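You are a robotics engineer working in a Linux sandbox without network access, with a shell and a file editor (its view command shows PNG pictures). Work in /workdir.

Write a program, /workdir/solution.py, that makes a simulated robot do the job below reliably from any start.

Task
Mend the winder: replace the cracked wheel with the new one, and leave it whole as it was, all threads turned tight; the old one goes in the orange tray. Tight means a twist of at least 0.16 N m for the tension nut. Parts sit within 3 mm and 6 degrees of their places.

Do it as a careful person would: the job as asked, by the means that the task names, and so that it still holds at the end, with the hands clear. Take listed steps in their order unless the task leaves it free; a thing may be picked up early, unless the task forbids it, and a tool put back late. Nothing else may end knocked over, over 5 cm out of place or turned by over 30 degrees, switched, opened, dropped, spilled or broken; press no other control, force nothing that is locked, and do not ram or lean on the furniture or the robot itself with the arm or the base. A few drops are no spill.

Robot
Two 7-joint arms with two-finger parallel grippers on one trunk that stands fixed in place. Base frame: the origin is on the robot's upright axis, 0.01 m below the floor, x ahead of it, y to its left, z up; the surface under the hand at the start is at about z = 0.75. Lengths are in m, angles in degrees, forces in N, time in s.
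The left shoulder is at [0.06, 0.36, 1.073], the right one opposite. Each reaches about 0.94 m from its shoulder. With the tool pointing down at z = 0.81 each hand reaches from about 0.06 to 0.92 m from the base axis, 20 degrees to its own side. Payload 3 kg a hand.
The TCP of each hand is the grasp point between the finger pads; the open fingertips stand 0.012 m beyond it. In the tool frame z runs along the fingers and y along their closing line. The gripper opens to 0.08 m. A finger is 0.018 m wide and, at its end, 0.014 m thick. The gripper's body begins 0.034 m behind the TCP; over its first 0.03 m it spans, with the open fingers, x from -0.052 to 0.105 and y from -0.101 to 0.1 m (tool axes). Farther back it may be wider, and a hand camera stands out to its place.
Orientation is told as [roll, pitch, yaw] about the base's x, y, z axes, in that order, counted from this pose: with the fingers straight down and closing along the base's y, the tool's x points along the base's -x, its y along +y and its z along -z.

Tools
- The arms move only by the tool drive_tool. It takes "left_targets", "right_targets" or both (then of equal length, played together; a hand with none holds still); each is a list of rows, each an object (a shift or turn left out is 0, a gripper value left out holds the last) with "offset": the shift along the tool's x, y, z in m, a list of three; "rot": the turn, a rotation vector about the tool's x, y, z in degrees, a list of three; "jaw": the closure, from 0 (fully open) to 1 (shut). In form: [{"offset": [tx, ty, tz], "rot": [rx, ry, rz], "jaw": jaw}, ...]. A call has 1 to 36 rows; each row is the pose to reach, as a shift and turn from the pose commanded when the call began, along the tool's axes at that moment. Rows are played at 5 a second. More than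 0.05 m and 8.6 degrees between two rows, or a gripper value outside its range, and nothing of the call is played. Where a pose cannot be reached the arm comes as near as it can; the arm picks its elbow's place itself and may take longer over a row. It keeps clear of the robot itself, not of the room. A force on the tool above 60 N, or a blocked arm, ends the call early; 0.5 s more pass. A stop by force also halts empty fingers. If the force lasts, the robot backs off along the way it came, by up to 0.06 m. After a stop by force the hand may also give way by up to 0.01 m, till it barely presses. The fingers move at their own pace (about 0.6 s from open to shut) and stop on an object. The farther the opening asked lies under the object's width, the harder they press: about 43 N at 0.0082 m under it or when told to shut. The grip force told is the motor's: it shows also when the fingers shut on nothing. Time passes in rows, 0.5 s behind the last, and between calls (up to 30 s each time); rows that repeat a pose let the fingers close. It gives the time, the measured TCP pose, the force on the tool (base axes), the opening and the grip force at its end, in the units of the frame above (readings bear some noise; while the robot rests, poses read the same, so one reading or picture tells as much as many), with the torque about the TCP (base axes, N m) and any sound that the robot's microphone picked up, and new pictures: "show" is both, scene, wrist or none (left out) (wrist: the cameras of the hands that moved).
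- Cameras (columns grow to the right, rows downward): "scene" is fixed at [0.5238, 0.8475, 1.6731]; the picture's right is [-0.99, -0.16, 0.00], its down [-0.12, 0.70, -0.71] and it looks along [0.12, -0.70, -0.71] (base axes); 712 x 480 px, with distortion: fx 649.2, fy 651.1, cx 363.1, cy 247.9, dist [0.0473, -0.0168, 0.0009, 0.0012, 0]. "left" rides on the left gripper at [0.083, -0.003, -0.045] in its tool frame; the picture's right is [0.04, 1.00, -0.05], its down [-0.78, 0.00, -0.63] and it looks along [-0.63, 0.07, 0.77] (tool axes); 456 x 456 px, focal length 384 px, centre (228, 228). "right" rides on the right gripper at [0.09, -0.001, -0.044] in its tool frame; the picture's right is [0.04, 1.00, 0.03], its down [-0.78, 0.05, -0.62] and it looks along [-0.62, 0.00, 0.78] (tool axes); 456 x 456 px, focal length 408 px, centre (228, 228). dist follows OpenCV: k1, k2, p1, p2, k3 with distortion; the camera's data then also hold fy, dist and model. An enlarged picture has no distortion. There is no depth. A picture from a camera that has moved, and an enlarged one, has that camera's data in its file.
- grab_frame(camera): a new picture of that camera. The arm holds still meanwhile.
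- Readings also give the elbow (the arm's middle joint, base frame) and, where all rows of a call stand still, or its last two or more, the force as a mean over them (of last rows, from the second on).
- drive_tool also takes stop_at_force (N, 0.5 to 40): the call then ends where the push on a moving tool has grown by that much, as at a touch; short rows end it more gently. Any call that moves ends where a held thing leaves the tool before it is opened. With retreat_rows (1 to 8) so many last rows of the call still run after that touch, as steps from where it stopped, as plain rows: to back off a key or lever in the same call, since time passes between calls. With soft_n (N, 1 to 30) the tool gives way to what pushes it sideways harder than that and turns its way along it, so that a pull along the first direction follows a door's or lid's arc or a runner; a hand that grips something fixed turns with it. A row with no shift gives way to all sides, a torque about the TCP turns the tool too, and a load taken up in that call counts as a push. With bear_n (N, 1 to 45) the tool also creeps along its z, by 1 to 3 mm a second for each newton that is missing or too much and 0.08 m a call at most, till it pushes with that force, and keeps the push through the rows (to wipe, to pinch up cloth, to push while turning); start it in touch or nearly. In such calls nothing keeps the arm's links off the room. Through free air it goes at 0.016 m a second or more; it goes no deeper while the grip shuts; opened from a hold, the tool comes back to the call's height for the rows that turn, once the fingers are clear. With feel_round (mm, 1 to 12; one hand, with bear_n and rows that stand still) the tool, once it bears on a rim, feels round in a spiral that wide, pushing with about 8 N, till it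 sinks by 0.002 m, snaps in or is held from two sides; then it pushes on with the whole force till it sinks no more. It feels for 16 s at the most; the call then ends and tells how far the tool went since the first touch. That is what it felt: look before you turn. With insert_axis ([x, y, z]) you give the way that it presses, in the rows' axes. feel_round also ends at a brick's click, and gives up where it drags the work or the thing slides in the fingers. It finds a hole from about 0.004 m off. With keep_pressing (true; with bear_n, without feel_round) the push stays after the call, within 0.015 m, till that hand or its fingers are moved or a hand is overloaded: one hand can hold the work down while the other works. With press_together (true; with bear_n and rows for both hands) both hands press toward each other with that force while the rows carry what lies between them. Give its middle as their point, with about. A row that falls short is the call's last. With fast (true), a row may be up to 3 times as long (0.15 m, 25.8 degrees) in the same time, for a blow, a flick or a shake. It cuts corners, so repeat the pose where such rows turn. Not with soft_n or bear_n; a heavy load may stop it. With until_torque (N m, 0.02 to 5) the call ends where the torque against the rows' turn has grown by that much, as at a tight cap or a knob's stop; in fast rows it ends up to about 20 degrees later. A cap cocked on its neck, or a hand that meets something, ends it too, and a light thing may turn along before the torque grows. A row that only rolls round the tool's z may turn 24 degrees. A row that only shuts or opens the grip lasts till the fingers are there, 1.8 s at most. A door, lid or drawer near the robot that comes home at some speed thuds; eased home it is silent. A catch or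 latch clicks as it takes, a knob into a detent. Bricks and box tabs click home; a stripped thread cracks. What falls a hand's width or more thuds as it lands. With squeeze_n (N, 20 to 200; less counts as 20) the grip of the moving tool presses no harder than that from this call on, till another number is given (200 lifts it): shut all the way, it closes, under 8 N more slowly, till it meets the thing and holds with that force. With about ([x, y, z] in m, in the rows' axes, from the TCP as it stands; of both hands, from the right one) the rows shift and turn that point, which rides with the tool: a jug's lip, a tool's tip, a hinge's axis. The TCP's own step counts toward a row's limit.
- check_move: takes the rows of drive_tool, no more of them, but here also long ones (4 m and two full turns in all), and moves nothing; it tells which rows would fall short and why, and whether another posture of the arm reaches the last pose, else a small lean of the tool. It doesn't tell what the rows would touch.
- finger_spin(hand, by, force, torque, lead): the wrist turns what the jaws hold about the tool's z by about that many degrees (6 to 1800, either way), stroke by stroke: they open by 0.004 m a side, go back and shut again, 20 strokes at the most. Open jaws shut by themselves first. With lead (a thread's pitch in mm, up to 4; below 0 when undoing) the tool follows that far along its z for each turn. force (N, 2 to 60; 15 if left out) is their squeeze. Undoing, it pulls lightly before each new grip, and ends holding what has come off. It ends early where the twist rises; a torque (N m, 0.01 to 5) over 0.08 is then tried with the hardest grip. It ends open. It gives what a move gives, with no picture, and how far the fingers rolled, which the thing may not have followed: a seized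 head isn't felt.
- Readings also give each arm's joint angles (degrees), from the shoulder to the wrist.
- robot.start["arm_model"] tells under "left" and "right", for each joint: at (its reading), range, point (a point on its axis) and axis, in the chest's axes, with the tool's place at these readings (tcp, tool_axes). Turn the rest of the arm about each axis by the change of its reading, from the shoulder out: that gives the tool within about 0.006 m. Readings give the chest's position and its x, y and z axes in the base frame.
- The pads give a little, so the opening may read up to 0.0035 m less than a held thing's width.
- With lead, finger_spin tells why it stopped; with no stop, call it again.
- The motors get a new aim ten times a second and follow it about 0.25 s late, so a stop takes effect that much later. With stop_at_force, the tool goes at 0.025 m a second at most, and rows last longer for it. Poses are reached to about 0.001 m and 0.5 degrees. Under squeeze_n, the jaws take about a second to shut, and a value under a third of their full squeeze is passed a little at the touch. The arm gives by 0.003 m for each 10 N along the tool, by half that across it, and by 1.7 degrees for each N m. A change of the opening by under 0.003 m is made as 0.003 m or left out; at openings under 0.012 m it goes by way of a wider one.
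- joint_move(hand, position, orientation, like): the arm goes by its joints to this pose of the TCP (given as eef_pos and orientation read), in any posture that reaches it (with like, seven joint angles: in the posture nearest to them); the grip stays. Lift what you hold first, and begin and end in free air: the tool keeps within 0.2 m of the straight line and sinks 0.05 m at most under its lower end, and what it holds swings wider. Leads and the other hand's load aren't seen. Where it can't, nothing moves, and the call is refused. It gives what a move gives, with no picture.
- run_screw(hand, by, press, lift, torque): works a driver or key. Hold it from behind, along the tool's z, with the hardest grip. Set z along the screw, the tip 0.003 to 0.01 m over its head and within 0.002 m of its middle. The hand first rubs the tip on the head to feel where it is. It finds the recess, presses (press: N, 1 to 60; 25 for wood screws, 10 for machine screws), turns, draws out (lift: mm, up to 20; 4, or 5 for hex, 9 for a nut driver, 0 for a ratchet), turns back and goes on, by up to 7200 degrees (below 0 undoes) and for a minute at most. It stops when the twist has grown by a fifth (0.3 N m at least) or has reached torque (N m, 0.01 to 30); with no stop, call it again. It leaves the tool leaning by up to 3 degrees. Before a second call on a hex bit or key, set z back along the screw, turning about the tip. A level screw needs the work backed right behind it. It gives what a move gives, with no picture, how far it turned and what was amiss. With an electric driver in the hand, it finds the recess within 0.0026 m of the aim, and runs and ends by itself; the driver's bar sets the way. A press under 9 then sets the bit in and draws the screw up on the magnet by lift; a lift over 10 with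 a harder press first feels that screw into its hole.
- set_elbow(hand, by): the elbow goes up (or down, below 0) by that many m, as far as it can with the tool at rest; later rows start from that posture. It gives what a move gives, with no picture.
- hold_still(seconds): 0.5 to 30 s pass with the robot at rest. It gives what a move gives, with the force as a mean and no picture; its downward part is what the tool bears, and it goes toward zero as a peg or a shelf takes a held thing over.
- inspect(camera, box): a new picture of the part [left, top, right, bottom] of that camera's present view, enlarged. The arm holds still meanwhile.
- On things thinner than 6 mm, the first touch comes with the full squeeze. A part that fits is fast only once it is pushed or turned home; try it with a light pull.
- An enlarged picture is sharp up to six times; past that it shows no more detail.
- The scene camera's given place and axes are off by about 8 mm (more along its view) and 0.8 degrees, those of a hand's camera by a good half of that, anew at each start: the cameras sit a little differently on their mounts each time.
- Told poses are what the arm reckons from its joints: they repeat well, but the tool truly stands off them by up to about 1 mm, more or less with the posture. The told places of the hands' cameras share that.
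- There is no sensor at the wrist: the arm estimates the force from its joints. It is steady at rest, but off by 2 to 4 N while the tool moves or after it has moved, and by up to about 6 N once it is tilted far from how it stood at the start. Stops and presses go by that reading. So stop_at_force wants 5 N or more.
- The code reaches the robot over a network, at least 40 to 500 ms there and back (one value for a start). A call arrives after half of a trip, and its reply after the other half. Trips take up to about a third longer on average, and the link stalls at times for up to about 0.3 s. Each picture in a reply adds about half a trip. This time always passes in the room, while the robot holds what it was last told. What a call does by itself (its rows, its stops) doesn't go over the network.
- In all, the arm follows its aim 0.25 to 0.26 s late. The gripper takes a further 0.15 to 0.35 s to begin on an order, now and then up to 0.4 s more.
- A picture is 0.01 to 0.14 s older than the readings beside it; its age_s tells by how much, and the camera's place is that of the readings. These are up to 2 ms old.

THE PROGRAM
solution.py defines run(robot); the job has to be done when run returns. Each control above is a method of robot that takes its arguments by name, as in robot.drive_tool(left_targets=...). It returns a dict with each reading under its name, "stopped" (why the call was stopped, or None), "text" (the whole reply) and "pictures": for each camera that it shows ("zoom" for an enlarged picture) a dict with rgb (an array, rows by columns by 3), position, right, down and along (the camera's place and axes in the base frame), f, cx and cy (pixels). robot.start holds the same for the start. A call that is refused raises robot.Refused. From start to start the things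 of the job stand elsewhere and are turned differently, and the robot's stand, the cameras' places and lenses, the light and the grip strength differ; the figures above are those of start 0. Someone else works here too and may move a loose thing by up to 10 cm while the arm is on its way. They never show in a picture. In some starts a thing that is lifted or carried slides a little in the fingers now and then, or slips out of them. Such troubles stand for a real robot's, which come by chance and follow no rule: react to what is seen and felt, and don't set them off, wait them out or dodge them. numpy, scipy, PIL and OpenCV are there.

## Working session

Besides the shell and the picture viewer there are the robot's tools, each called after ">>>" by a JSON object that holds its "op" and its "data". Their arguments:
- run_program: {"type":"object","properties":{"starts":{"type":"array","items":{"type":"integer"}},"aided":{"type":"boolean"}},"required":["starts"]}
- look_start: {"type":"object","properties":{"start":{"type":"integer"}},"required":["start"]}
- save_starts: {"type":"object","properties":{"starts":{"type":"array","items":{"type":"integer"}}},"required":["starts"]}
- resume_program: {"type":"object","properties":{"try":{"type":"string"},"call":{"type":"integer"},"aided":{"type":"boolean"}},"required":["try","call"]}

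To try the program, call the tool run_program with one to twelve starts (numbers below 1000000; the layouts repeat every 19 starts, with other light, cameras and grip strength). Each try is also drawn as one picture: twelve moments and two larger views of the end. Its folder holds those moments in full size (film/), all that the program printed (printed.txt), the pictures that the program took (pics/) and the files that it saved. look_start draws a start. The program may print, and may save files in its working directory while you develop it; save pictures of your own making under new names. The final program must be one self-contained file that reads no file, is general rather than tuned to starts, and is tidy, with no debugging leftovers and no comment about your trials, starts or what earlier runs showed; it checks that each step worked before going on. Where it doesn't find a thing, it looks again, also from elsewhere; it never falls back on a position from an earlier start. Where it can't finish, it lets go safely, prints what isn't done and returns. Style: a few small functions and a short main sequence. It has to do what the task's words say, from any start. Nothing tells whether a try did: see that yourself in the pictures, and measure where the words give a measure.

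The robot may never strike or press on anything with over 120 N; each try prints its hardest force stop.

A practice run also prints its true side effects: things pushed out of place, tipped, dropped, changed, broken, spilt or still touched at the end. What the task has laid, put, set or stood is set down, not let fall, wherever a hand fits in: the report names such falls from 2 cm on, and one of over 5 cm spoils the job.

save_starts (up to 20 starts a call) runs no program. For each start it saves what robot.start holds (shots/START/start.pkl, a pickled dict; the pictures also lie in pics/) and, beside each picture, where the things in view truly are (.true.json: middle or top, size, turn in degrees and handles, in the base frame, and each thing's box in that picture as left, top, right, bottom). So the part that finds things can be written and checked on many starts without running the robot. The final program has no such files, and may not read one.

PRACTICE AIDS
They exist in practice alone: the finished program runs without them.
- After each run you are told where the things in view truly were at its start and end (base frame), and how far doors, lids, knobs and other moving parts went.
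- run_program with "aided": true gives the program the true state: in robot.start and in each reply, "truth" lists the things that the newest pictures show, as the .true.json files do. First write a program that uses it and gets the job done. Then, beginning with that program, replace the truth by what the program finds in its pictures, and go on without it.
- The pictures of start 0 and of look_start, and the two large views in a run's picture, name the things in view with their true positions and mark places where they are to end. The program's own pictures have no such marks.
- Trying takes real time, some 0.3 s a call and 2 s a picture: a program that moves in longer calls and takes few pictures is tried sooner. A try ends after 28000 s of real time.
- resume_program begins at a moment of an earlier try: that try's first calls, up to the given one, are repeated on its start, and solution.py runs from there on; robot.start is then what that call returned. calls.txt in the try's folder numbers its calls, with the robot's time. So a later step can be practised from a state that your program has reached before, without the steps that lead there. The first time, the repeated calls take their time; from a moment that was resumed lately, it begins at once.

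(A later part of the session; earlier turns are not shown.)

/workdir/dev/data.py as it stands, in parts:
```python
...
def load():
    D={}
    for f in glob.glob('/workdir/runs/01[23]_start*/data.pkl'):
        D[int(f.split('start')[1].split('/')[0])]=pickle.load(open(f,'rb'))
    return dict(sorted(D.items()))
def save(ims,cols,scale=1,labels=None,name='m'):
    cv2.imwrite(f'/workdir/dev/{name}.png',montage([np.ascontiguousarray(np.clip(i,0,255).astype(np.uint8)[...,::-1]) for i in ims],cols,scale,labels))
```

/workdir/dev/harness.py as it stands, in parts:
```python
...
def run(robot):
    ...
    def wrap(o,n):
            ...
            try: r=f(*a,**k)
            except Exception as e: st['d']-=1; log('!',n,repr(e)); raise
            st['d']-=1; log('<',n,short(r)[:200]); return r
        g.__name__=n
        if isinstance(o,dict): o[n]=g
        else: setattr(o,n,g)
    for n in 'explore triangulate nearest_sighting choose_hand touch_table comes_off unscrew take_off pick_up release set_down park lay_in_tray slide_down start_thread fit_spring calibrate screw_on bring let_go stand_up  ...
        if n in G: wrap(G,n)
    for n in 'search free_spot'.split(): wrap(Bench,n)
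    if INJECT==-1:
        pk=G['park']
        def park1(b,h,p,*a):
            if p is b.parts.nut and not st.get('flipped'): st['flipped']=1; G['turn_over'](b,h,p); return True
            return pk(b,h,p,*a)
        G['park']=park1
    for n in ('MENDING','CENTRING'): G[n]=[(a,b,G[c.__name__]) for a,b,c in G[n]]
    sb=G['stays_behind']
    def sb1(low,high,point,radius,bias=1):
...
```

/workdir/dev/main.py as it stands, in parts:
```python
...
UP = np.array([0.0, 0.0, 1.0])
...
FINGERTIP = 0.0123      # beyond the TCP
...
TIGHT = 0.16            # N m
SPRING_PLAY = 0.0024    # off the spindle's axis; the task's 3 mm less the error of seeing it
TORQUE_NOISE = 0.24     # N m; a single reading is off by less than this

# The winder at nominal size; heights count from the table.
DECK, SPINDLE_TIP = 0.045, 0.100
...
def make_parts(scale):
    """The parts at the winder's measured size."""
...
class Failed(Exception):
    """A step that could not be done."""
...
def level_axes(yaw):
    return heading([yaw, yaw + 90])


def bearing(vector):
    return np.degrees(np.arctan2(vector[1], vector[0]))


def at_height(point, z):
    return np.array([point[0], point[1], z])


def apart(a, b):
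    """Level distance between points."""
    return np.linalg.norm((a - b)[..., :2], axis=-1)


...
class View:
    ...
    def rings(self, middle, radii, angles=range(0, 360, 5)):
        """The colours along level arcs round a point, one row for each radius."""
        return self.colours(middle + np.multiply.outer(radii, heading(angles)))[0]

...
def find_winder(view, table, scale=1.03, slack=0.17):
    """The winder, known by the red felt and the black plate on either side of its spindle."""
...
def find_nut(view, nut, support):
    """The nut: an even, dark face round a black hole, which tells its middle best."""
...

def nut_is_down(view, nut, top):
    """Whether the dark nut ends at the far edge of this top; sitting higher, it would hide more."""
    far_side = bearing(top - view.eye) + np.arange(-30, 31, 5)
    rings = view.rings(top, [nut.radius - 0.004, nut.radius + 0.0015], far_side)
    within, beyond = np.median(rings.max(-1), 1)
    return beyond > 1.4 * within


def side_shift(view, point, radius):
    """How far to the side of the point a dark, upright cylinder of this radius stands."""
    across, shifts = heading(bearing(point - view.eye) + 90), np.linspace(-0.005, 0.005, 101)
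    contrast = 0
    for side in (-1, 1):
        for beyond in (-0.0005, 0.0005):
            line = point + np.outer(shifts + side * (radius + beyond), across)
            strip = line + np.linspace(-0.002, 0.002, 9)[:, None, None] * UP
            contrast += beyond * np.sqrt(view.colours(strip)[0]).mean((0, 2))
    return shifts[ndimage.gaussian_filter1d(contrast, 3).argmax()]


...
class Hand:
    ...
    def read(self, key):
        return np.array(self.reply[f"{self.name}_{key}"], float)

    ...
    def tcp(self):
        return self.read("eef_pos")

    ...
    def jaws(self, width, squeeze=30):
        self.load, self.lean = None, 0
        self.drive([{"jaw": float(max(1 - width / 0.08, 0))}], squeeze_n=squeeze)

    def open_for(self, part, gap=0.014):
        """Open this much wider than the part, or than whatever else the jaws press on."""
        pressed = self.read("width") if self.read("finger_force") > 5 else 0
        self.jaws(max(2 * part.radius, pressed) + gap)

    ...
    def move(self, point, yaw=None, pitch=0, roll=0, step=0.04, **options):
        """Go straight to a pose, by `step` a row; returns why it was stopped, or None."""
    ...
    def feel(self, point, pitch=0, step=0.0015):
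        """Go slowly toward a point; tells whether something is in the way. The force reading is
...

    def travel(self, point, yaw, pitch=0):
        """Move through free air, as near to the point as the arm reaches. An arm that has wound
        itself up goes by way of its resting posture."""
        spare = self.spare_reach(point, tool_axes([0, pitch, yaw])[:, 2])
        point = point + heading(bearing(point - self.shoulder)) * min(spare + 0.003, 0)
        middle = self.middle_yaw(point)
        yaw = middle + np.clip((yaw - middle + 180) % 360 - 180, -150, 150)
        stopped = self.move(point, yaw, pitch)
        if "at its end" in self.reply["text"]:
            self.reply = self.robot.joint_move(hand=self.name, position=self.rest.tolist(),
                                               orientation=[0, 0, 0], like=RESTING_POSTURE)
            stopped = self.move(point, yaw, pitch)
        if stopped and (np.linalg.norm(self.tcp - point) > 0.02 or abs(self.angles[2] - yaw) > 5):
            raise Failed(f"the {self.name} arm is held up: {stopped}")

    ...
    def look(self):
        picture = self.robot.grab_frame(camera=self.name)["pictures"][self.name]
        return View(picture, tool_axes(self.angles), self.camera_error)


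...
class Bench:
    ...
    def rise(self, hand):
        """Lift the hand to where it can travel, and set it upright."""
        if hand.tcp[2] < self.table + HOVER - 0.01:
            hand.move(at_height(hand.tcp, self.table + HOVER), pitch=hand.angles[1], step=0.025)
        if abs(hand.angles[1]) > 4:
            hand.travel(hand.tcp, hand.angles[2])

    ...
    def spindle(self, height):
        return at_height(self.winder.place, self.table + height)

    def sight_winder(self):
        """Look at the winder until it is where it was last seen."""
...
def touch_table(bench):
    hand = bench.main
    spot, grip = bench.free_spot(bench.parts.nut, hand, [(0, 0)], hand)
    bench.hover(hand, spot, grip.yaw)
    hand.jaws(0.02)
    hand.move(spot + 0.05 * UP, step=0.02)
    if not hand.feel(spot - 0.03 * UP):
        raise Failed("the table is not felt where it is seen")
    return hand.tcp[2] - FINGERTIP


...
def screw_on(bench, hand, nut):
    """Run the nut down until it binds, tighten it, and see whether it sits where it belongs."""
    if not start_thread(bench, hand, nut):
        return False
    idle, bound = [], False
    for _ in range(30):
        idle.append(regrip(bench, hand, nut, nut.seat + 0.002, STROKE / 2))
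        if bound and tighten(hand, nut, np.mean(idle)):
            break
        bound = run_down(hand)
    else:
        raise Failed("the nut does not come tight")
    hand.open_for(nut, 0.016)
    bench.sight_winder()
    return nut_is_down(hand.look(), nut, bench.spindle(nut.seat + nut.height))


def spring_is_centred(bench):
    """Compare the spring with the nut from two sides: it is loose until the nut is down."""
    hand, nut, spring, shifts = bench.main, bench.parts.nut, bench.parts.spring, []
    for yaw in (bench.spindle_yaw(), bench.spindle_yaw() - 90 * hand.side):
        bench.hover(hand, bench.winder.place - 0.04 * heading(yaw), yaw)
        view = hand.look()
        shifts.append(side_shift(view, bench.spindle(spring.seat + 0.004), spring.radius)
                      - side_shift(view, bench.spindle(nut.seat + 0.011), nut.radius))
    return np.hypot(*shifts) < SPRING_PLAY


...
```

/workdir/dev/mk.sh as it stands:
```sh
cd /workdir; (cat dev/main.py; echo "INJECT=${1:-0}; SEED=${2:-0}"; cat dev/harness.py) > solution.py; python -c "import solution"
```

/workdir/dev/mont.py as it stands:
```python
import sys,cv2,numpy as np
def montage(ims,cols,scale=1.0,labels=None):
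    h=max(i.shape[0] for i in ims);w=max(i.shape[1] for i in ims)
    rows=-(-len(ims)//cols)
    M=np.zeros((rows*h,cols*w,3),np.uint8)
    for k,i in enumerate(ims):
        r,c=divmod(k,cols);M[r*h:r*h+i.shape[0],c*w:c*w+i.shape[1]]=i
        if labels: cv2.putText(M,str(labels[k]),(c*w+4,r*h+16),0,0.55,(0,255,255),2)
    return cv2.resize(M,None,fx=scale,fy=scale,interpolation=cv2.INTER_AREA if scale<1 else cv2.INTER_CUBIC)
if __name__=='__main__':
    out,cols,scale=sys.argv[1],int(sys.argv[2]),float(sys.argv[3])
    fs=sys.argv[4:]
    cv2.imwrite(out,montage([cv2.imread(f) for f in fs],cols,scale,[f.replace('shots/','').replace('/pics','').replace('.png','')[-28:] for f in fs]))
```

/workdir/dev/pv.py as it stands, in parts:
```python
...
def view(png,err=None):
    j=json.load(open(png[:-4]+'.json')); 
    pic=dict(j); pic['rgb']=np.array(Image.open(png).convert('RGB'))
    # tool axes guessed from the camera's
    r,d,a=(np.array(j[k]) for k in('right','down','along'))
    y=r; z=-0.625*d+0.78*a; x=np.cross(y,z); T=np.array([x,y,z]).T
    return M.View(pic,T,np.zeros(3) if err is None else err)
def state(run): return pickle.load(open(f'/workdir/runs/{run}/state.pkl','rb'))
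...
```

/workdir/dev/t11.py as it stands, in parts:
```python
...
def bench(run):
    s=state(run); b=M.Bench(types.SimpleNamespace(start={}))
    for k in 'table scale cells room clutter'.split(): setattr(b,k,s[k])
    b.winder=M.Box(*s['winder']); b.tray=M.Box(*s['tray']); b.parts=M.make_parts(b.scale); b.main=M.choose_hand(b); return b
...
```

View /workdir/runs/048_start164/film.png

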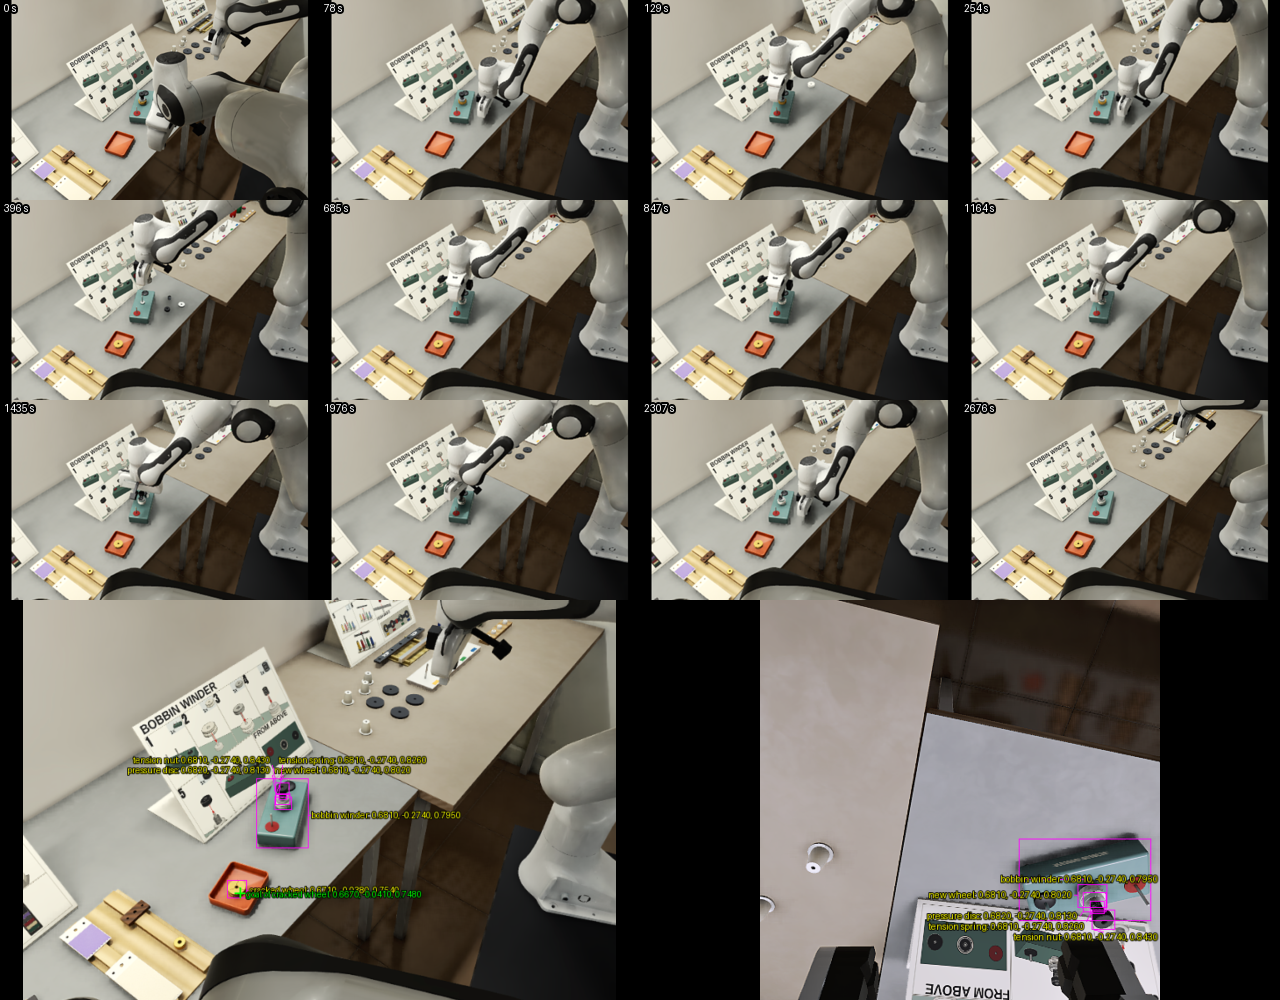

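```bash
cd /workdir && cat > dev/tl.py <<'E'
"""timeline of a plain run: RUN t0 t1 ; call durations, pictures with camera place"""
import sys,glob,os,json
d='/workdir/runs/'+sys.argv[1]; a,b=float(sys.argv[2]),float(sys.argv[3])
P=sorted((p for p in glob.glob(d+'/pics/*.png') if '/000_' not in p),key=lambda p:int(os.path.basename(p).split('_')[0]))
k=0;last=0
for l in open(d+'/calls.txt'):
    w=l.split()
    if not w[0].isdigit(): continue
    n,t=int(w[0]),float(w[1])
    if 'grab' in l:
        if a<=t<=b:
            j=json.load(open(P[k][:-4]+'.json')) if k<len(P) else {'position':None}
            print('\n#%d %.0fs'%(n,t),k<len(P) and os.path.basename(P[k])[:5],j['position'],end=' ')
        k+=1
    elif a<=t<=b: print('%.0f'%(t-last),end=' ')
    last=t
E
python dev/tl.py 048_start164 520 2700
```

```text
6 2 2 2 
#255 527s 300_r [0.5638, -0.3036, 0.9971] 3 6 1 2 6 1 1 1 2 3 1 2 1 8 6 2 3 1 2 2 8 2 2 1 2 2 1 1 1 1 1 1 1 1 1 1 1 1 1 1 2 9 4 2 3 1 2 2 11 5 2 3 1 2 2 8 5 2 3 1 2 2 8 7 2 3 1 2 2 10 4 2 3 1 2 2 8 5 2 4 1 2 2 13 3 2 3 1 2 2 2 1 1 1 1 1 2 2 6 
#355 803s 408_r [0.5645, -0.3046, 0.9974] 
#356 804s 409_r [0.5645, -0.3046, 0.9974] 2 
#358 806s 411_r [0.5643, -0.3038, 0.9974] 1 2 4 2 1 1 2 2 3 2 2 1 2 3 1 2 3 1 2 3 1 2 3 1 2 3 1 1 2 3 1 2 3 1 1 2 3 1 2 3 1 2 3 1 2 3 1 1 2 3 1 2 3 1 1 2 3 1 2 3 1 1 2 3 1 2 3 1 
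#427 946s 483_r [0.765, -0.2597, 0.9049] 2 
#429 948s 485_r [0.765, -0.2594, 0.9088] 3 6 
#432 957s 488_r [0.5651, -0.3026, 0.9975] 3 6 1 2 8 1 1 1 2 3 1 2 2 8 5 2 3 1 2 2 8 5 2 3 1 2 2 11 6 2 3 1 2 2 10 6 2 3 1 2 2 10 6 1 3 1 2 2 2 1 1 1 1 1 1 1 1 1 1 1 1 1 2 10 4 2 3 1 2 1 8 5 2 3 1 2 2 10 5 2 3 1 2 1 6 2 2 1 2 2 2 1 1 1 1 1 2 1 6 
#532 1234s 593_r [0.5642, -0.3016, 0.9974] 
#533 1235s 594_r [0.5642, -0.3017, 0.9973] 1 
#535 1237s 596_r [0.5651, -0.3025, 0.9977] 2 1 4 2 1 1 2 2 3 2 2 1 2 4 1 2 3 1 2 3 1 1 2 3 1 2 3 1 1 2 3 1 2 3 1 1 3 1 2 3 1 1 2 3 1 2 3 1 1 2 3 1 2 3 1 1 2 4 1 2 3 1 2 3 1 2 3 1 
#604 1377s 667_r [0.7659, -0.2583, 0.9041] 2 
#606 1379s 669_r [0.766, -0.2586, 0.9085] 3 6 
#609 1388s 672_r [0.5644, -0.3027, 0.9968] 2 6 2 2 6 1 1 1 2 3 1 2 1 8 5 2 3 1 2 2 10 6 2 4 1 2 2 10 4 2 3 1 2 2 9 6 2 4 1 2 1 10 5 2 3 1 2 2 11 7 2 3 1 2 2 8 5 2 3 1 2 2 9 5 2 3 1 2 2 5 1 2 1 2 2 2 1 1 1 1 1 1 2 2 5 
#695 1649s 761_r [0.5655, -0.3026, 0.9975] 
#696 1649s 762_r [0.5655, -0.3026, 0.9974] 2 
#698 1651s 764_r [0.5665, -0.3018, 0.9975] 1 2 4 2 1 2 2 3 2 2 1 2 3 1 1 2 3 1 2 3 1 1 2 3 1 2 3 1 1 2 3 1 2 3 1 1 2 4 1 2 3 1 1 2 3 1 2 3 1 1 2 3 1 2 3 1 1 2 3 1 2 3 1 2 3 1 2 3 1 1 
#769 1795s 837_r [0.7665, -0.2587, 0.9041] 2 
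#771 1797s 839_r [0.7667, -0.2587, 0.9084] 3 6 
#774 1806s 842_r [0.5666, -0.3019, 0.9975] 2 6 2 2 7 1 1 1 2 3 1 2 2 8 5 2 3 1 2 1 8 6 2 3 1 2 2 11 5 2 3 2 2 2 9 4 2 3 1 2 2 6 2 2 1 2 2 1 1 1 1 1 1 1 1 1 1 1 1 1 1 2 11 4 2 3 1 2 2 9 6 2 3 1 2 2 12 6 2 3 1 2 2 5 1 2 1 2 2 2 1 1 1 1 1 1 1 1 1 1 1 1 1 1 1 1 1 1 1 1 1 1 1 1 1 1 1 1 1 1 1 1 1 1 1 1 2 8 2 3 1 2 2 2 1 1 1 1 1 1 2 2 5 
#918 2131s 989_r [0.5657, -0.3014, 0.9978] 
#919 2132s 990_r [0.5657, -0.3014, 0.9978] 2 
#921 2134s 992_r [0.5575, -0.3048, 0.937] 4 
#923 2138s 994_r [0.7135, -0.3972, 0.9379] 4 
#925 2142s 996_r [0.5673, -0.3033, 0.9973] 1 1 4 2 1 1 2 2 3 2 2 1 2 3 1 1 2 3 1 2 3 1 2 4 1 2 3 1 2 3 1 2 3 1 1 2 3 1 2 3 1 1 2 3 1 2 3 1 2 3 1 2 3 1 1 2 3 1 2 3 1 1 2 3 1 2 3 1 
#994 2284s 1066_ [0.7681, -0.2585, 0.904] 1 
#996 2285s 1068_ [0.7672, -0.2581, 0.9094] 3 6 2 6 2 2 
#1003 2305s 1075_ [0.4775, -0.3295, 0.805] 2 
#1005 2307s 1078_ [0.4775, -0.3296, 0.8097] 2 2 
#1008 2312s 1081_ [0.5674, -0.3013, 0.9978] 2 2 5 2 4 2 
#1015 2328s 1088_ [0.5672, -0.3025, 0.9975] 2 8 2 2 2 4 2 2 4 2 1 2 2 2 
#1030 2363s 1103_ [0.4774, -0.3287, 0.9379] 2 
#1032 2365s 1105_ [0.4773, -0.3295, 0.9372] 2 
#1034 2368s 1107_ [0.4785, -0.33, 0.8672] 5 3 2 2 1 1 
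#1041 2383s 1114_ [0.478, -0.3298, 0.9371] 2 1 
#1044 2386s 1117_ [0.5198, -0.4427, 0.9373] 2 
#1046 2388s 1119_ [0.521, -0.4435, 0.9373] 2 
#1048 2391s 1121_ [0.5208, -0.4453, 0.868] 6 2 2 2 
#1053 2403s 1126_ [0.5668, -0.3013, 0.9975] 3 6 2 1 6 1 1 1 2 3 1 2 2 8 7 2 3 1 2 2 8 7 2 3 1 2 2 10 7 2 3 1 2 2 11 5 2 3 1 2 2 10 6 2 3 1 2 2 11 7 2 3 1 2 2 8 5 2 3 1 2 1 8 5 2 3 1 2 2 6 2 2 1 2 2 1 1 1 2 1 6 
#1135 2663s 1210_ [0.5668, -0.3022, 0.9975] 
#1136 2663s 1211_ [0.5667, -0.3022, 0.9974] 2 
#1138 2666s 1213_ [0.5576, -0.3035, 0.9375] 4 
#1140 2670s 1215_ [0.7108, -0.3996, 0.9373] 2 4 1 
```

```bash
cd /workdir && cat dev/data.py | head -20; cat > dev/nd.py <<'E'
import sys; sys.path.insert(0,'/workdir/dev')
from pv import *
from data import save
import cv2
np.set_printoptions(precision=4,suppress=True,linewidth=200)
d='/workdir/runs/048_start164/pics/'
table=0.7442; scale=1.013
ims=[]
for n in ('409','594','762','990','1211'):
    v=view(d+n+'_right.png'); w=M.find_winder(v,table,scale,.08)[0]
    nut=M.make_parts(scale).nut; top=M.at_height(w.place,table+nut.seat+nut.height)
    far=M.bearing(top-v.eye)+np.arange(-30,31,5)
    rr=nut.radius+np.arange(-.004,.0061,.0005)
    print(n,w.place,w.size[1]/.19,np.median(v.rings(top,rr,far).max(-1),1).round())
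    l=(top-v.eye)@v.axes.T; px=(v.middle+v.focal*l[:2]/l[2]).astype(int)
    ims.append(cv2.resize(np.uint8(v.rgb)[px[1]-80:px[1]+60,px[0]-60:px[0]+60],None,fx=2,fy=2,interpolation=cv2.INTER_CUBIC))
save(ims,5,1)
E
python dev/nd.py
```

```text
import glob,pickle,numpy as np,cv2,sys
sys.path.insert(0,'/workdir/dev')
from mont import montage
def load():
    D={}
    for f in glob.glob('/workdir/runs/01[23]_start*/data.pkl'):
        D[int(f.split('start')[1].split('/')[0])]=pickle.load(open(f,'rb'))
    return dict(sorted(D.items()))
def save(ims,cols,scale=1,labels=None,name='m'):
    cv2.imwrite(f'/workdir/dev/{name}.png',montage([np.ascontiguousarray(np.clip(i,0,255).astype(np.uint8)[...,::-1]) for i in ims],cols,scale,labels))
409 [ 0.6806 -0.2753  0.7898] 1.0053970251736748 [ 92.  92.  91.  87.  84. 112. 173. 159. 151. 136.  95.  71. 100. 160. 176. 178. 179. 208. 209. 212. 213.]
594 [ 0.6813 -0.2749  0.7898] 1.0045148993511452 [ 90.  90.  89.  88.  90. 116. 141. 102.  90.  88. 104. 160. 167. 171. 171. 209. 209. 209. 210. 213. 212.]
762 [ 0.6819 -0.2743  0.7898] 1.0033346338614602 [ 91.  90.  90.  85.  89. 131. 139. 139. 116.  79. 117. 166. 173. 177. 199. 209. 212. 211. 210. 210. 206.]
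990 [ 0.6828 -0.2742  0.7898] 1.0071070964488724 [ 81.  81.  80.  80.  79.  74.  28.  57.  88.  91. 136. 155. 154. 185. 188. 189. 189. 191. 191. 191. 142.]
1211 [ 0.6835 -0.274   0.7898] 1.0049263506012445 [ 91.  91.  90.  89.  90. 102.  67.  80. 111. 164. 167. 173. 180. 209. 211. 211. 212. 213. 214. 212. 214.]
```

View /workdir/dev/m.png

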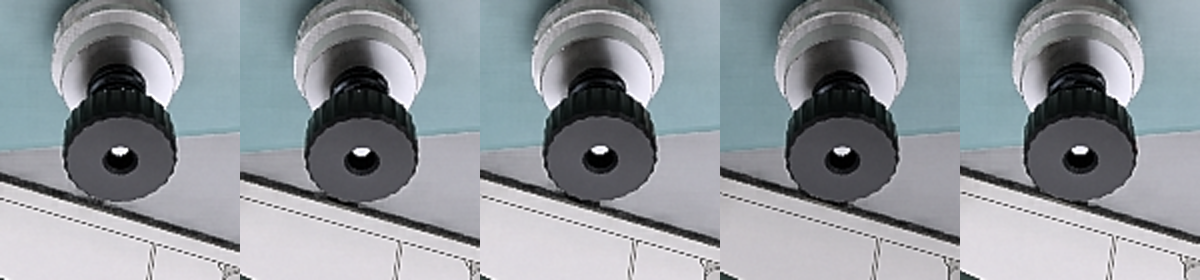

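```bash
cd /workdir && cat > dev/nd2.py <<'E'
import sys; sys.path.insert(0,'/workdir/dev')
from pv import *
np.set_printoptions(precision=2,suppress=True,linewidth=200)
for d in sorted(glob.glob('/workdir/runs/03[1-8]_start*')):
    if not os.path.exists(d+'/state.pkl') or 'Stopped' in open(d+'/printed.txt').read() or '< screw_on True' not in open(d+'/log.txt').read(): continue
    s=state(d.split('/')[-1]); p=max(glob.glob(d+'/pics/*.png'),key=lambda p:int(os.path.basename(p).split('_')[0]))
    v=view(p,s['err']['left' if 'left' in p else 'right']); nut=M.make_parts(s['scale']).nut
    top=M.at_height(s['winder'][0],s['table']+nut.seat+nut.height)
    far=M.bearing(top-v.eye)+np.arange(-15,16,5)
    rr=np.arange(0,.012,.0001); g=np.median(v.rings(top,rr,far).max(-1),1); face=g[-15]
    e=rr[g<0.5*face]
    print(d[-12:],'face %3d'%face,'black %.1f..%.1f'%(e.min()*1e3,e.max()*1e3) if len(e) else None,(g[[15,20,25,30,60,65,70]]/face))
E
python dev/nd2.py
```

```text
031_start100 face  51 black 0.0..5.0 [0.04 0.04 0.04 0.04 1.08 1.06 1.05]
031_start101 face  86 black 0.0..4.6 [0.01 0.02 0.04 0.15 1.03 1.01 1.  ]
031_start102 face  67 black 0.0..4.4 [0.03 0.02 0.04 0.14 1.06 1.04 1.04]
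031_start103 face  71 black 0.0..4.7 [0.06 0.07 0.04 0.16 1.05 1.02 1.03]
031_start105 face  96 black 1.9..6.2 [1.01 0.38 0.06 0.06 0.37 0.55 0.6 ]
031_start106 face  68 black 0.0..1.6 [0.44 0.66 0.55 0.76 1.09 1.08 1.09]
031_start107 face  69 black 0.0..3.4 [0.09 0.18 0.31 0.37 1.03 1.01 1.  ]
031_start108 face  49 black 0.0..3.2 [0.04 0.03 0.02 0.2  0.93 0.95 0.99]
031_start109 face  40 black 0.0..1.8 [0.04 0.72 0.8  0.75 1.01 0.97 1.  ]
031_start110 face  56 black 0.0..4.6 [0.07 0.05 0.02 0.06 0.97 1.05 1.04]
031_start111 face  48 black 0.0..5.7 [0.01 0.01 0.01 0.01 0.81 1.16 1.07]
035_start112 face  75 black 0.0..3.8 [0.03 0.04 0.05 0.03 1.06 1.05 1.04]
035_start113 face  62 black 0.6..6.0 [0.03 0.04 0.03 0.06 0.43 0.82 1.12]
035_start115 face  55 black 0.0..2.5 [0.   0.1  0.45 0.68 0.98 0.97 0.97]
035_start116 face  47 black 0.0..4.1 [0.03 0.02 0.02 0.01 0.94 1.04 1.04]
035_start117 face  52 black 0.0..2.5 [0.06 0.11 0.41 0.83 1.03 1.03 1.03]
035_start119 face  62 black 0.0..3.4 [0.01 0.39 0.58 0.47 1.07 1.06 1.06]
035_start120 face  49 black 0.0..2.4 [0.03 0.16 0.64 0.81 1.02 1.02 1.  ]
035_start121 face  55 black 0.0..3.6 [0.02 0.03 0.15 0.4  1.06 1.06 1.06]
036_start124 face  46 black 0.0..3.1 [0.02 0.03 0.11 0.43 1.05 1.04 1.04]
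036_start125 face  60 black 0.0..3.3 [0.02 0.01 0.03 0.22 0.99 1.   1.01]
036_start126 face  89 black 0.0..3.3 [0.07 0.19 0.3  0.37 1.03 1.03 1.02]
036_start127 face  47 black 0.0..3.3 [0.05 0.03 0.05 0.22 0.98 0.96 0.96]
036_start128 face  29 black 1.2..6.1 [0.21 0.03 0.03 0.05 0.46 0.64 0.79]
036_start129 face  42 black 0.0..4.0 [0.02 0.01 0.04 0.02 1.21 1.06 1.04]
036_start130 face  45 black 0.0..4.5 [0.04 0.01 0.03 0.18 1.06 1.05 1.03]
036_start131 face  55 black 0.0..5.0 [0.02 0.02 0.02 0.01 1.08 1.07 1.05]
036_start132 face  45 black 0.0..2.9 [0.22 0.3  0.28 0.5  1.   1.   1.01]
036_start133 face  66 black 0.0..3.4 [0.04 0.09 0.19 0.29 1.06 1.07 1.05]
036_start134 face  46 black 0.0..2.2 [0.02 0.25 0.72 1.13 0.98 0.99 0.99]
036_start135 face  49 black 0.0..3.7 [0.02 0.08 0.56 0.53 1.01 1.   0.98]
/037_start12 face  44 black 0.0..3.3 [0.07 0.28 0.44 0.43 1.09 1.08 1.07]
/037_start15 face  69 black 0.0..5.2 [0.03 0.02 0.01 0.03 1.03 1.04 1.03]
/037_start17 face 105 black 0.0..3.5 [0.02 0.02 0.06 0.24 1.05 1.05 1.04]
s/037_start2 face  47 black 0.0..2.7 [0.07 0.16 0.4  0.6  1.05 1.05 1.02]
s/037_start7 face  61 black 0.8..5.2 [0.03 0.01 0.02 0.03 0.91 1.02 1.04]
```

```bash
cd /workdir && python - <<'E'
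s=open('dev/nd2.py').read()
s=s[:s.index("    far=M.bearing")]+'''    far=M.bearing(top-v.eye)+np.arange(-30,31,5)
    rr=np.arange(-.004,.006,.0001); G=v.rings(top,nut.radius+rr,far).max(-1); g=np.median(G,1); face=g[0]
    e=rr[g>1.4*face]
    c=M.find_nut(v,nut,s['table']+nut.seat)
    c=[((k.place-top)@M.level_axes(M.bearing(top-v.eye)).T*1e3,round(k.score,2)) for k in c if M.apart(k.place,top)<.02]
    print(d[-8:],'face %3d'%face,'edge %.1f'%(e.min()*1e3),'ratio %.2f %.2f'%(g[55]/face,np.percentile(G[60],75)/face),*[str(a)+' %.2f'%b for a,b in c])
'''
open('dev/nd3.py','w').write(s)
E
python dev/nd3.py
```

```text
start100 face  52 edge -0.5 ratio 3.11 3.12 [1.8  1.51] 0.86
start101 face  85 edge -0.3 ratio 2.16 2.17 [1.6  0.73] 0.80
start102 face  68 edge -0.9 ratio 2.31 2.32 [ 1.66 -0.04] 0.84
start103 face  71 edge -0.8 ratio 2.60 2.61 [1.13 0.45] 0.87
start105 face  95 edge 2.3 ratio 0.96 1.90
start106 face  71 edge -2.5 ratio 2.64 2.65 [-0.35  0.05] 0.91
start107 face  70 edge -1.5 ratio 1.90 2.23 [0.76 0.91] 0.85
start108 face  51 edge -0.4 ratio 2.70 2.70
start109 face  39 edge -2.5 ratio 4.20 4.18
start110 face  56 edge -0.6 ratio 3.14 3.18 [2.15 1.04] 0.90
start111 face  47 edge -0.1 ratio 2.77 2.78 [2.12 0.73] 0.87
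start112 face  75 edge -0.2 ratio 2.24 2.26 [1.94 1.32] 0.89
start113 face  63 edge 0.6 ratio 3.14 3.15 [ 2.97 -0.5 ] 0.89
start115 face  54 edge 0.3 ratio 2.43 3.20
start116 face  47 edge -0.1 ratio 2.79 2.89 [2.01 1.26] 0.71
start117 face  52 edge -1.2 ratio 2.84 2.86
start119 face  62 edge -2.0 ratio 2.79 2.81 [0.04 1.26] 0.84
start120 face  48 edge -1.4 ratio 3.28 3.28
start121 face  57 edge -1.6 ratio 3.17 3.17 [1.23 1.66] 0.87
start124 face  47 edge -1.4 ratio 3.04 3.05
start125 face  59 edge -0.3 ratio 2.61 2.62 [1.66 1.82] 0.85
start126 face  89 edge 0.2 ratio 2.21 2.37 [0.71 0.62] 0.75
start127 face  47 edge -0.9 ratio 3.49 3.50 [1.07 0.03] 0.83
start128 face  29 edge 0.3 ratio 3.52 4.36
start129 face  42 edge 0.1 ratio 3.19 3.20 [1.99 1.78] 0.82
start130 face  45 edge -1.1 ratio 3.35 3.36 [1.29 1.41] 0.87
start131 face  55 edge -0.2 ratio 3.25 3.26 [2.05 0.97] 0.86
start132 face  44 edge -2.5 ratio 3.31 3.30 [-0.1 -0.6] 0.87
start133 face  69 edge -1.2 ratio 2.18 2.19 [1.17 0.4 ] 0.87
start134 face  45 edge -1.1 ratio 2.64 3.19
start135 face  48 edge -1.6 ratio 3.16 3.20
_start12 face  45 edge -2.0 ratio 4.57 4.64
_start15 face  69 edge -0.3 ratio 2.74 2.75 [1.65 0.73] 0.85
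_start17 face 106 edge -0.2 ratio 2.22 2.21
7_start2 face  47 edge -1.5 ratio 3.69 3.79 [0.9  2.18] 0.83
7_start7 face  61 edge -0.3 ratio 2.62 2.64 [ 2.66 -0.51] 0.90
```

```bash
cd /workdir && python dev/tl.py 048_start163 60 920 | cut -c1-170
```

```text
8 1 1 2 3 
#47 70s 057_r [0.6131, 0.0108, 0.9784] 3 
#49 73s 059_r [0.6121, 0.01, 0.9783] 2 1 4 1 1 1 1 1 3 2 2 1 1 3 1 2 3 1 1 3 1 1 2 3 1 1 3 1 1 2 3 1 1 3 1 1 2 3 1 1 3 1 1 3 1 1 3 1 1 2 3 1 1 3 1 1 1 2 3 1 1 3 1 1 2 3 1
#126 203s 153_r [0.7998, 0.0259, 0.8875] 1 
#128 204s 155_r [0.7999, 0.0256, 0.8913] 2 4 2 5 1 1 
#135 220s 163_r [0.7181, -0.2574, 0.7908] 1 
#137 221s 165_r [0.7182, -0.2574, 0.7956] 2 3 
#140 226s 169_r [0.6122, 0.0105, 0.9778] 1 1 5 2 4 2 2 6 2 1 
#151 251s 182_r [0.7255, -0.1532, 0.7888] 1 
#153 252s 184_r [0.7264, -0.1527, 0.7933] 2 2 
#156 256s 187_r [0.6119, 0.0114, 0.9786] 1 1 5 2 4 2 2 6 1 1 1 
#168 284s 201_r [0.6009, -0.2487, 0.7857] 1 
#170 285s 203_r [0.601, -0.2484, 0.7905] 2 2 
#173 289s 206_r [0.6116, 0.0114, 0.9779] 1 1 6 1 5 2 2 5 1 1 
#184 315s 219_r [0.5874, 0.1904, 0.7931] 1 
#186 316s 221_r [0.5876, 0.1901, 0.7974] 2 4 4 2 
#191 328s 226_l [0.5844, 0.1909, 0.9199] 3 
#193 331s 229_l [0.5499, 0.0926, 0.9406] 2 
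#195 333s 231_l [0.5029, 0.2045, 0.9407] 1 
#197 334s 233_l [0.5689, 0.1764, 0.9404] 2 
#199 336s 235_l [0.6137, 0.2447, 0.9395] 3 
#201 340s 237_l [0.7641, 0.179, 0.9406] 2 
#203 342s 239_l [0.7464, 0.0932, 0.9407] 5 1 
#206 348s 242_l [0.6061, 0.2059, 0.9202] 1 2 
#209 351s 246_l [0.6019, 0.2064, 0.8483] 5 2 2 2 
#214 361s 251_l [0.6517, 0.2166, 0.9547] 1 
#216 362s 253_l [0.6484, 0.2111, 0.9547] 1 2 6 1 1 
#222 373s 260_l [0.6968, 0.2225, 0.7984] 1 
#224 374s 262_l [0.6968, 0.2224, 0.8041] 2 
#226 376s 264_l [0.6975, 0.2224, 0.9207] 4 1 
#229 382s 267_l [0.9008, 0.1058, 0.9199] 1 2 
#232 385s 270_l [0.9046, 0.089, 0.8807] 5 1 2 2 3 2 2 5 2 2 
#243 409s 282_l [0.7173, -0.1513, 0.8262] 1 
#245 410s 284_l [0.7171, -0.1514, 0.8314] 2 2 5 4 2 
#251 425s 291_r [0.5999, -0.2248, 0.9188] 1 2 
#254 428s 294_r [0.6, -0.2226, 0.8454] 4 1 2 2 
#259 438s 300_r [0.6102, 0.0114, 0.9773] 1 8 4 2 1 1 2 1 
#268 459s 310_r [0.6004, -0.2475, 0.9191] 1 2 
#271 462s 313_r [0.6008, -0.2484, 0.8413] 5 1 2 2 
#276 472s 318_r [0.6123, 0.0106, 0.9769] 1 8 3 2 1 1 2 1 
#285 492s 328_r [0.7259, -0.1531, 0.9188] 1 2 
#288 495s 331_r [0.7229, -0.1514, 0.8509] 5 2 2 2 
#293 506s 336_r [0.6112, 0.0114, 0.9797] 1 8 2 2 1 3 1 1 3 2 1 1 3 1 
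#308 538s 352_r [0.7194, -0.2568, 0.9184] 1 
#310 539s 354_r [0.7186, -0.2565, 0.918] 2 
#312 541s 356_r [0.7171, -0.256, 0.8494] 5 1 2 4 
#317 553s 362_r [0.6111, 0.0114, 0.9778] 3 6 1 1 6 1 1 1 2 3 1 1 1 3 1 1 1 1 1 1 1 1 1 1 1 1 1 1 1 1 1 1 1 1 1 1 1 1 1 1 1 9 3 2 3 1 1 1 2 1 1 1 1 1 1 1 1 1 1 1 1 1 1 1 1
#529 899s 583_r [0.6114, 0.0103, 0.9772] 
#530 899s 584_r [0.6114, 0.0103, 0.9772] 1 
#532 900s 586_r [0.6008, 0.0117, 0.9186] 3 
#534 904s 588_r [0.7031, -0.1298, 0.9181] 1 4 1 
```

```bash
cd /workdir && python dev/tl.py 048_start165 400 920 | cut -c1-420
```

```text
5 2 2 2 
#239 406s 279_l [0.6406, 0.1478, 0.9995] 1 8 4 1 1 2 2 1 
#248 427s 289_l [0.7672, 0.3388, 0.9402] 1 2 
#251 430s 292_l [0.7685, 0.3384, 0.863] 5 2 2 3 
#256 441s 297_l [0.6406, 0.1483, 0.999] 1 8 2 2 1 1 3 2 
#265 462s 307_l [0.5876, -0.1388, 0.9396] 1 2 
#268 465s 310_l [0.5874, -0.1379, 0.8748] 5 2 2 3 
#273 477s 316_l [0.6391, 0.1482, 0.9993] 1 8 2 1 1 3 2 1 3 2 1 2 2 1 
#288 507s 332_l [0.6071, 0.2703, 0.94] 1 
#290 508s 334_l [0.6073, 0.2718, 0.9391] 2 
#292 510s 336_l [0.6075, 0.2728, 0.8711] 5 2 2 2 
#297 520s 341_l [0.6394, 0.1493, 0.9994] 1 5 1 1 8 1 1 1 3 1 1 1 6 1 1 1 2 1 1 1 1 1 1 1 1 1 1 1 1 1 1 1 1 1 1 1 1 1 1 1 1 1 1 1 1 1 1 1 1 1 1 1 1 1 1 1 1 1 1 1 1 1 1 1 1 10 3 2 3 1 1 1 8 4 1 3 1 1 1 11 6 2 3 1 1 1 9 4 2 3 1 2 1 10 3 1 3 1 2 1 1 1 1 1 1 1 1 1 1 1 1 1 1 1 1 1 1 1 9 4 2 3 1 2 1 9 5 2 3 1 2 1 9 2 1 2 1 2 1 1 1 1 1 1 1 1 1 1 1 1 1 1 1 1 2 1 1 1 2 1 1 1 1 1 1 1 1 1 1 1 1 1 1 1 1 5 1 1 1 2 1 1 1 1 1 1 1 1 
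#508 871s 562_l [0.6418, 0.1491, 0.9997] 1 
#510 872s 564_l [0.6469, 0.1531, 1.0004] 
#511 872s 565_l [0.6469, 0.1531, 1.0004] 1 
#513 874s 567_l [0.6393, 0.1592, 0.9402] 3 
#515 877s 569_l [0.8195, 0.1743, 0.9394] 1 4 1 
```

```bash
cd /workdir && python dev/tl.py 048_start163 550 900 | cut -c1-700; python - <<'E'
s=open('dev/main.py').read()
def rep(a,b):
    global s
    assert s.count(a)==1,a
    s=s.replace(a,b)
rep(s[s.index('def nut_is_down('):s.index('def side_shift(')],'')
rep('''    def travel(self, point, yaw, pitch=0):
''','''    def touch(self, point):
        """The height at which the fingertips meet the surface that is expected at this point."""
        self.jaws(0.014)
        self.move(point + 0.05 * UP, step=0.02)
        if not self.feel(point - 0.03 * UP):
            raise Failed("nothing is felt where a surface is seen")
        return self.tcp[2] - FINGERTIP

    def travel(self, point, yaw, pitch=0):
''')
rep('''    hand.jaws(0.02)
    hand.move(spot + 0.05 * UP, step=0.02)
    if not hand.feel(spot - 0.03 * UP):
        raise Failed("the table is not felt where it is seen")
    return hand.tcp[2] - FINGERTIP
''','''    return hand.touch(spot)
''')
rep('''tighten it, and see whether it sits where it belongs."""''','''tighten it, and feel whether it sits low enough."""''')
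rep('''    hand.open_for(nut, 0.016)
    bench.sight_winder()
    return nut_is_down(hand.look(), nut, bench.spindle(nut.seat + nut.height))
''','''    hand.open_for(nut)
    bench.sight_winder()
    top = bench.spindle(nut.seat + nut.height)
    return hand.touch(top) < top[2] + PLAY
''')
rep('''bench.parts.spring, []
    for yaw in''','''bench.parts.spring, []
    bench.rise(hand)
    hand.open_for(nut, 0.016)
    for yaw in''')
rep('''SPRING_PLAY = 0.0024    # off the spindle's axis; the task's 3 mm less the error of seeing it
TORQUE_NOISE = 0.24     # N m; a single reading is off by less than this
''','''TORQUE_NOISE = 0.24     # N m; a single reading is off by less than this
PLAY = 0.003            # a part may sit this far off its place
''')
rep('< SPRING_PLAY','< 0.8 * PLAY')
open('dev/main.py','w').write(s)
h=open('dev/harness.py').read()
open('dev/harness.py','w').write(h.replace("'search free_spot'.split(): wrap(Bench,n)","'search free_spot'.split(): wrap(Bench,n)\n    wrap(Hand,'touch')"))
E
sh dev/mk.sh
```

```text
4 
#317 553s 362_r [0.6111, 0.0114, 0.9778] 3 6 1 1 6 1 1 1 2 3 1 1 1 3 1 1 1 1 1 1 1 1 1 1 1 1 1 1 1 1 1 1 1 1 1 1 1 1 1 1 1 9 3 2 3 1 1 1 2 1 1 1 1 1 1 1 1 1 1 1 1 1 1 1 1 1 1 1 1 8 4 2 3 1 1 1 9 4 2 3 1 1 1 2 1 1 1 1 1 1 1 1 1 1 1 1 1 1 1 1 1 1 1 1 9 4 1 3 1 1 1 1 1 1 1 1 1 1 1 1 1 1 1 1 1 1 10 1 2 1 1 1 1 1 1 1 1 1 1 1 1 1 1 1 1 1 1 8 4 2 3 1 1 1 9 5 2 3 1 1 1 2 1 1 1 1 1 1 1 1 1 1 1 1 1 1 1 1 1 1 1 1 8 4 2 3 1 1 1 9 4 1 3 1 1 1 2 1 1 1 1 1 1 1 1 1 1 1 2 1 6 
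#529 899s 583_r [0.6114, 0.0103, 0.9772] 
#530 899s 584_r [0.6114, 0.0103, 0.9772] 
```

>>> {"op": "run_program", "data": {"starts": [162,163,164,165], "aided": true}}

```text
start 162: the program ran to its end; ended at 928 s after 516 calls; force stops 0; side effects: none; picture: runs/049_start162/film.png
truly, at the start (base frame, m): bobbin winder middle [0.772, -0.076, 0.793], turned -110.0 degrees; new wheel middle [0.774, -0.246, 0.746], turned 125.0 degrees; pressure disc middle [0.772, -0.076, 0.812], turned -110.0 degrees; tension spring middle [0.772, -0.076, 0.826], turned -110.0 degrees; tension nut middle [0.772, -0.076, 0.844], turned -110.0 degrees; cracked wheel middle [0.772, -0.076, 0.801], turned -110.0 degrees; orange tray top [0.744, 0.141, 0.743], turned -71.0 degrees; binding nut middle [0.674, 0.33, 0.762], turned -120.0 degrees; orange tray middle [0.744, 0.141, 0.751], turned -71.0 degrees; binding strip middle [0.779, 0.27, 0.759], turned -120.0 degrees; card rest middle [0.753, 0.337, 0.747], turned -120.0 degrees; cream cotton swatch middle [0.719, 0.409, 0.756], turned -120.0 degrees
truly, at the end (base frame, m): bobbin winder middle [0.771, -0.075, 0.793], turned -110.0 degrees; new wheel middle [0.772, -0.074, 0.801], turned 20.0 degrees; pressure disc middle [0.772, -0.074, 0.812], turned -105.0 degrees; tension spring middle [0.771, -0.073, 0.826], turned -111.0 degrees; tension nut middle [0.771, -0.075, 0.844], turned 74.0 degrees; cracked wheel middle [0.748, 0.139, 0.75], turned -25.0 degrees; orange tray top [0.744, 0.141, 0.743], turned -71.0 degrees

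start 163: the program ran to its end; ended at 881 s after 491 calls; force stops 0; side effects: none; picture: runs/049_start163/film.png
truly, at the start (base frame, m): bobbin winder middle [0.723, -0.009, 0.781], turned -93.0 degrees; new wheel middle [0.845, 0.081, 0.737], turned 155.0 degrees; pressure disc middle [0.723, -0.009, 0.799], turned -93.0 degrees; tension nut middle [0.723, -0.009, 0.829], turned -93.0 degrees; cracked wheel middle [0.723, -0.009, 0.788], turned -93.0 degrees; orange tray top [0.766, 0.177, 0.734], turned -81.0 degrees; binding nut middle [0.718, 0.357, 0.753], turned -123.0 degrees; cream cotton swatch middle [0.769, 0.433, 0.748], turned -123.0 degrees; orange tray middle [0.766, 0.177, 0.742], turned -81.0 degrees; binding strip middle [0.815, 0.293, 0.75], turned -123.0 degrees; card rest middle [0.796, 0.361, 0.738], turned -123.0 degrees
truly, at the end (base frame, m): bobbin winder middle [0.723, -0.008, 0.781], turned -92.0 degrees; new wheel middle [0.722, -0.009, 0.788], turned 75.0 degrees; pressure disc middle [0.723, -0.008, 0.799], turned -80.0 degrees; tension nut middle [0.723, -0.008, 0.829], turned -79.0 degrees; cracked wheel middle [0.77, 0.176, 0.741], turned -100.0 degrees; orange tray top [0.766, 0.177, 0.734], turned -81.0 degrees

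start 164: the program ran to its end; ended at 882 s after 416 calls; force stops 0; side effects: none; picture: runs/049_start164/film.png
truly, at the start (base frame, m): bobbin winder middle [0.677, -0.276, 0.795], turned -74.0 degrees; new wheel middle [0.621, -0.498, 0.751], turned -136.0 degrees; pressure disc middle [0.677, -0.276, 0.813], turned -74.0 degrees; tension spring middle [0.677, -0.276, 0.826], turned -74.0 degrees; tension nut middle [0.677, -0.276, 0.843], turned -74.0 degrees; cracked wheel middle [0.677, -0.276, 0.802], turned -74.0 degrees; orange tray top [0.666, -0.041, 0.748], turned -87.0 degrees; orange tray middle [0.666, -0.041, 0.756], turned -87.0 degrees; binding nut middle [0.697, 0.127, 0.767], turned -100.0 degrees
truly, at the end (base frame, m): bobbin winder middle [0.678, -0.276, 0.795], turned -74.0 degrees; new wheel middle [0.678, -0.276, 0.802], turned -111.0 degrees; pressure disc middle [0.679, -0.275, 0.813], turned -74.0 degrees; tension spring middle [0.679, -0.275, 0.826], turned -74.0 degrees; tension nut middle [0.678, -0.276, 0.843], turned -106.0 degrees; cracked wheel middle [0.669, -0.038, 0.754], turned -88.0 degrees; orange tray top [0.667, -0.041, 0.748], turned -87.0 degrees

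start 165: the program ran to its end; ended at 779 s after 440 calls; force stops 0; side effects: none; picture: runs/049_start165/film.png
truly, at the start (base frame, m): bobbin winder middle [0.754, -0.006, 0.798], turned -115.0 degrees; new wheel middle [0.621, -0.075, 0.755], turned 151.0 degrees; pressure disc middle [0.754, -0.006, 0.816], turned -115.0 degrees; tension spring middle [0.754, -0.006, 0.829], turned -115.0 degrees; tension nut middle [0.754, -0.006, 0.846], turned -115.0 degrees; cracked wheel middle [0.754, -0.006, 0.806], turned -115.0 degrees; orange tray top [0.609, 0.088, 0.752], turned -167.0 degrees; cone holder middle [0.627, -0.412, 0.765], turned -59.0 degrees; orange tray middle [0.609, 0.088, 0.761], turned -167.0 degrees; binding nut middle [0.729, 0.409, 0.771], turned -94.0 degrees; cone holder middle [0.774, -0.462, 0.765], turned -96.0 degrees; cream cotton swatch middle [0.735, 0.499, 0.766], turned -94.0 degrees; card rest middle [0.796, 0.45, 0.756], turned -94.0 degrees; binding strip middle [0.848, 0.402, 0.768], turned -94.0 degrees
truly, at the end (base frame, m): bobbin winder middle [0.756, -0.005, 0.798], turned -115.0 degrees; new wheel middle [0.757, -0.005, 0.806], turned 103.0 degrees; pressure disc middle [0.757, -0.005, 0.816], turned -114.0 degrees; tension spring middle [0.756, -0.005, 0.829], turned -103.0 degrees; tension nut middle [0.756, -0.005, 0.846], turned 143.0 degrees; cracked wheel middle [0.612, 0.092, 0.759], turned 2.0 degrees; orange tray top [0.61, 0.089, 0.752], turned -167.0 degrees; cone pad middle [0.584, -0.527, 0.752], turned -105.0 degrees; cone pad middle [0.561, -0.614, 0.752], turned -105.0 degrees; cone holder middle [0.627, -0.412, 0.765], turned -59.0 degrees
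```

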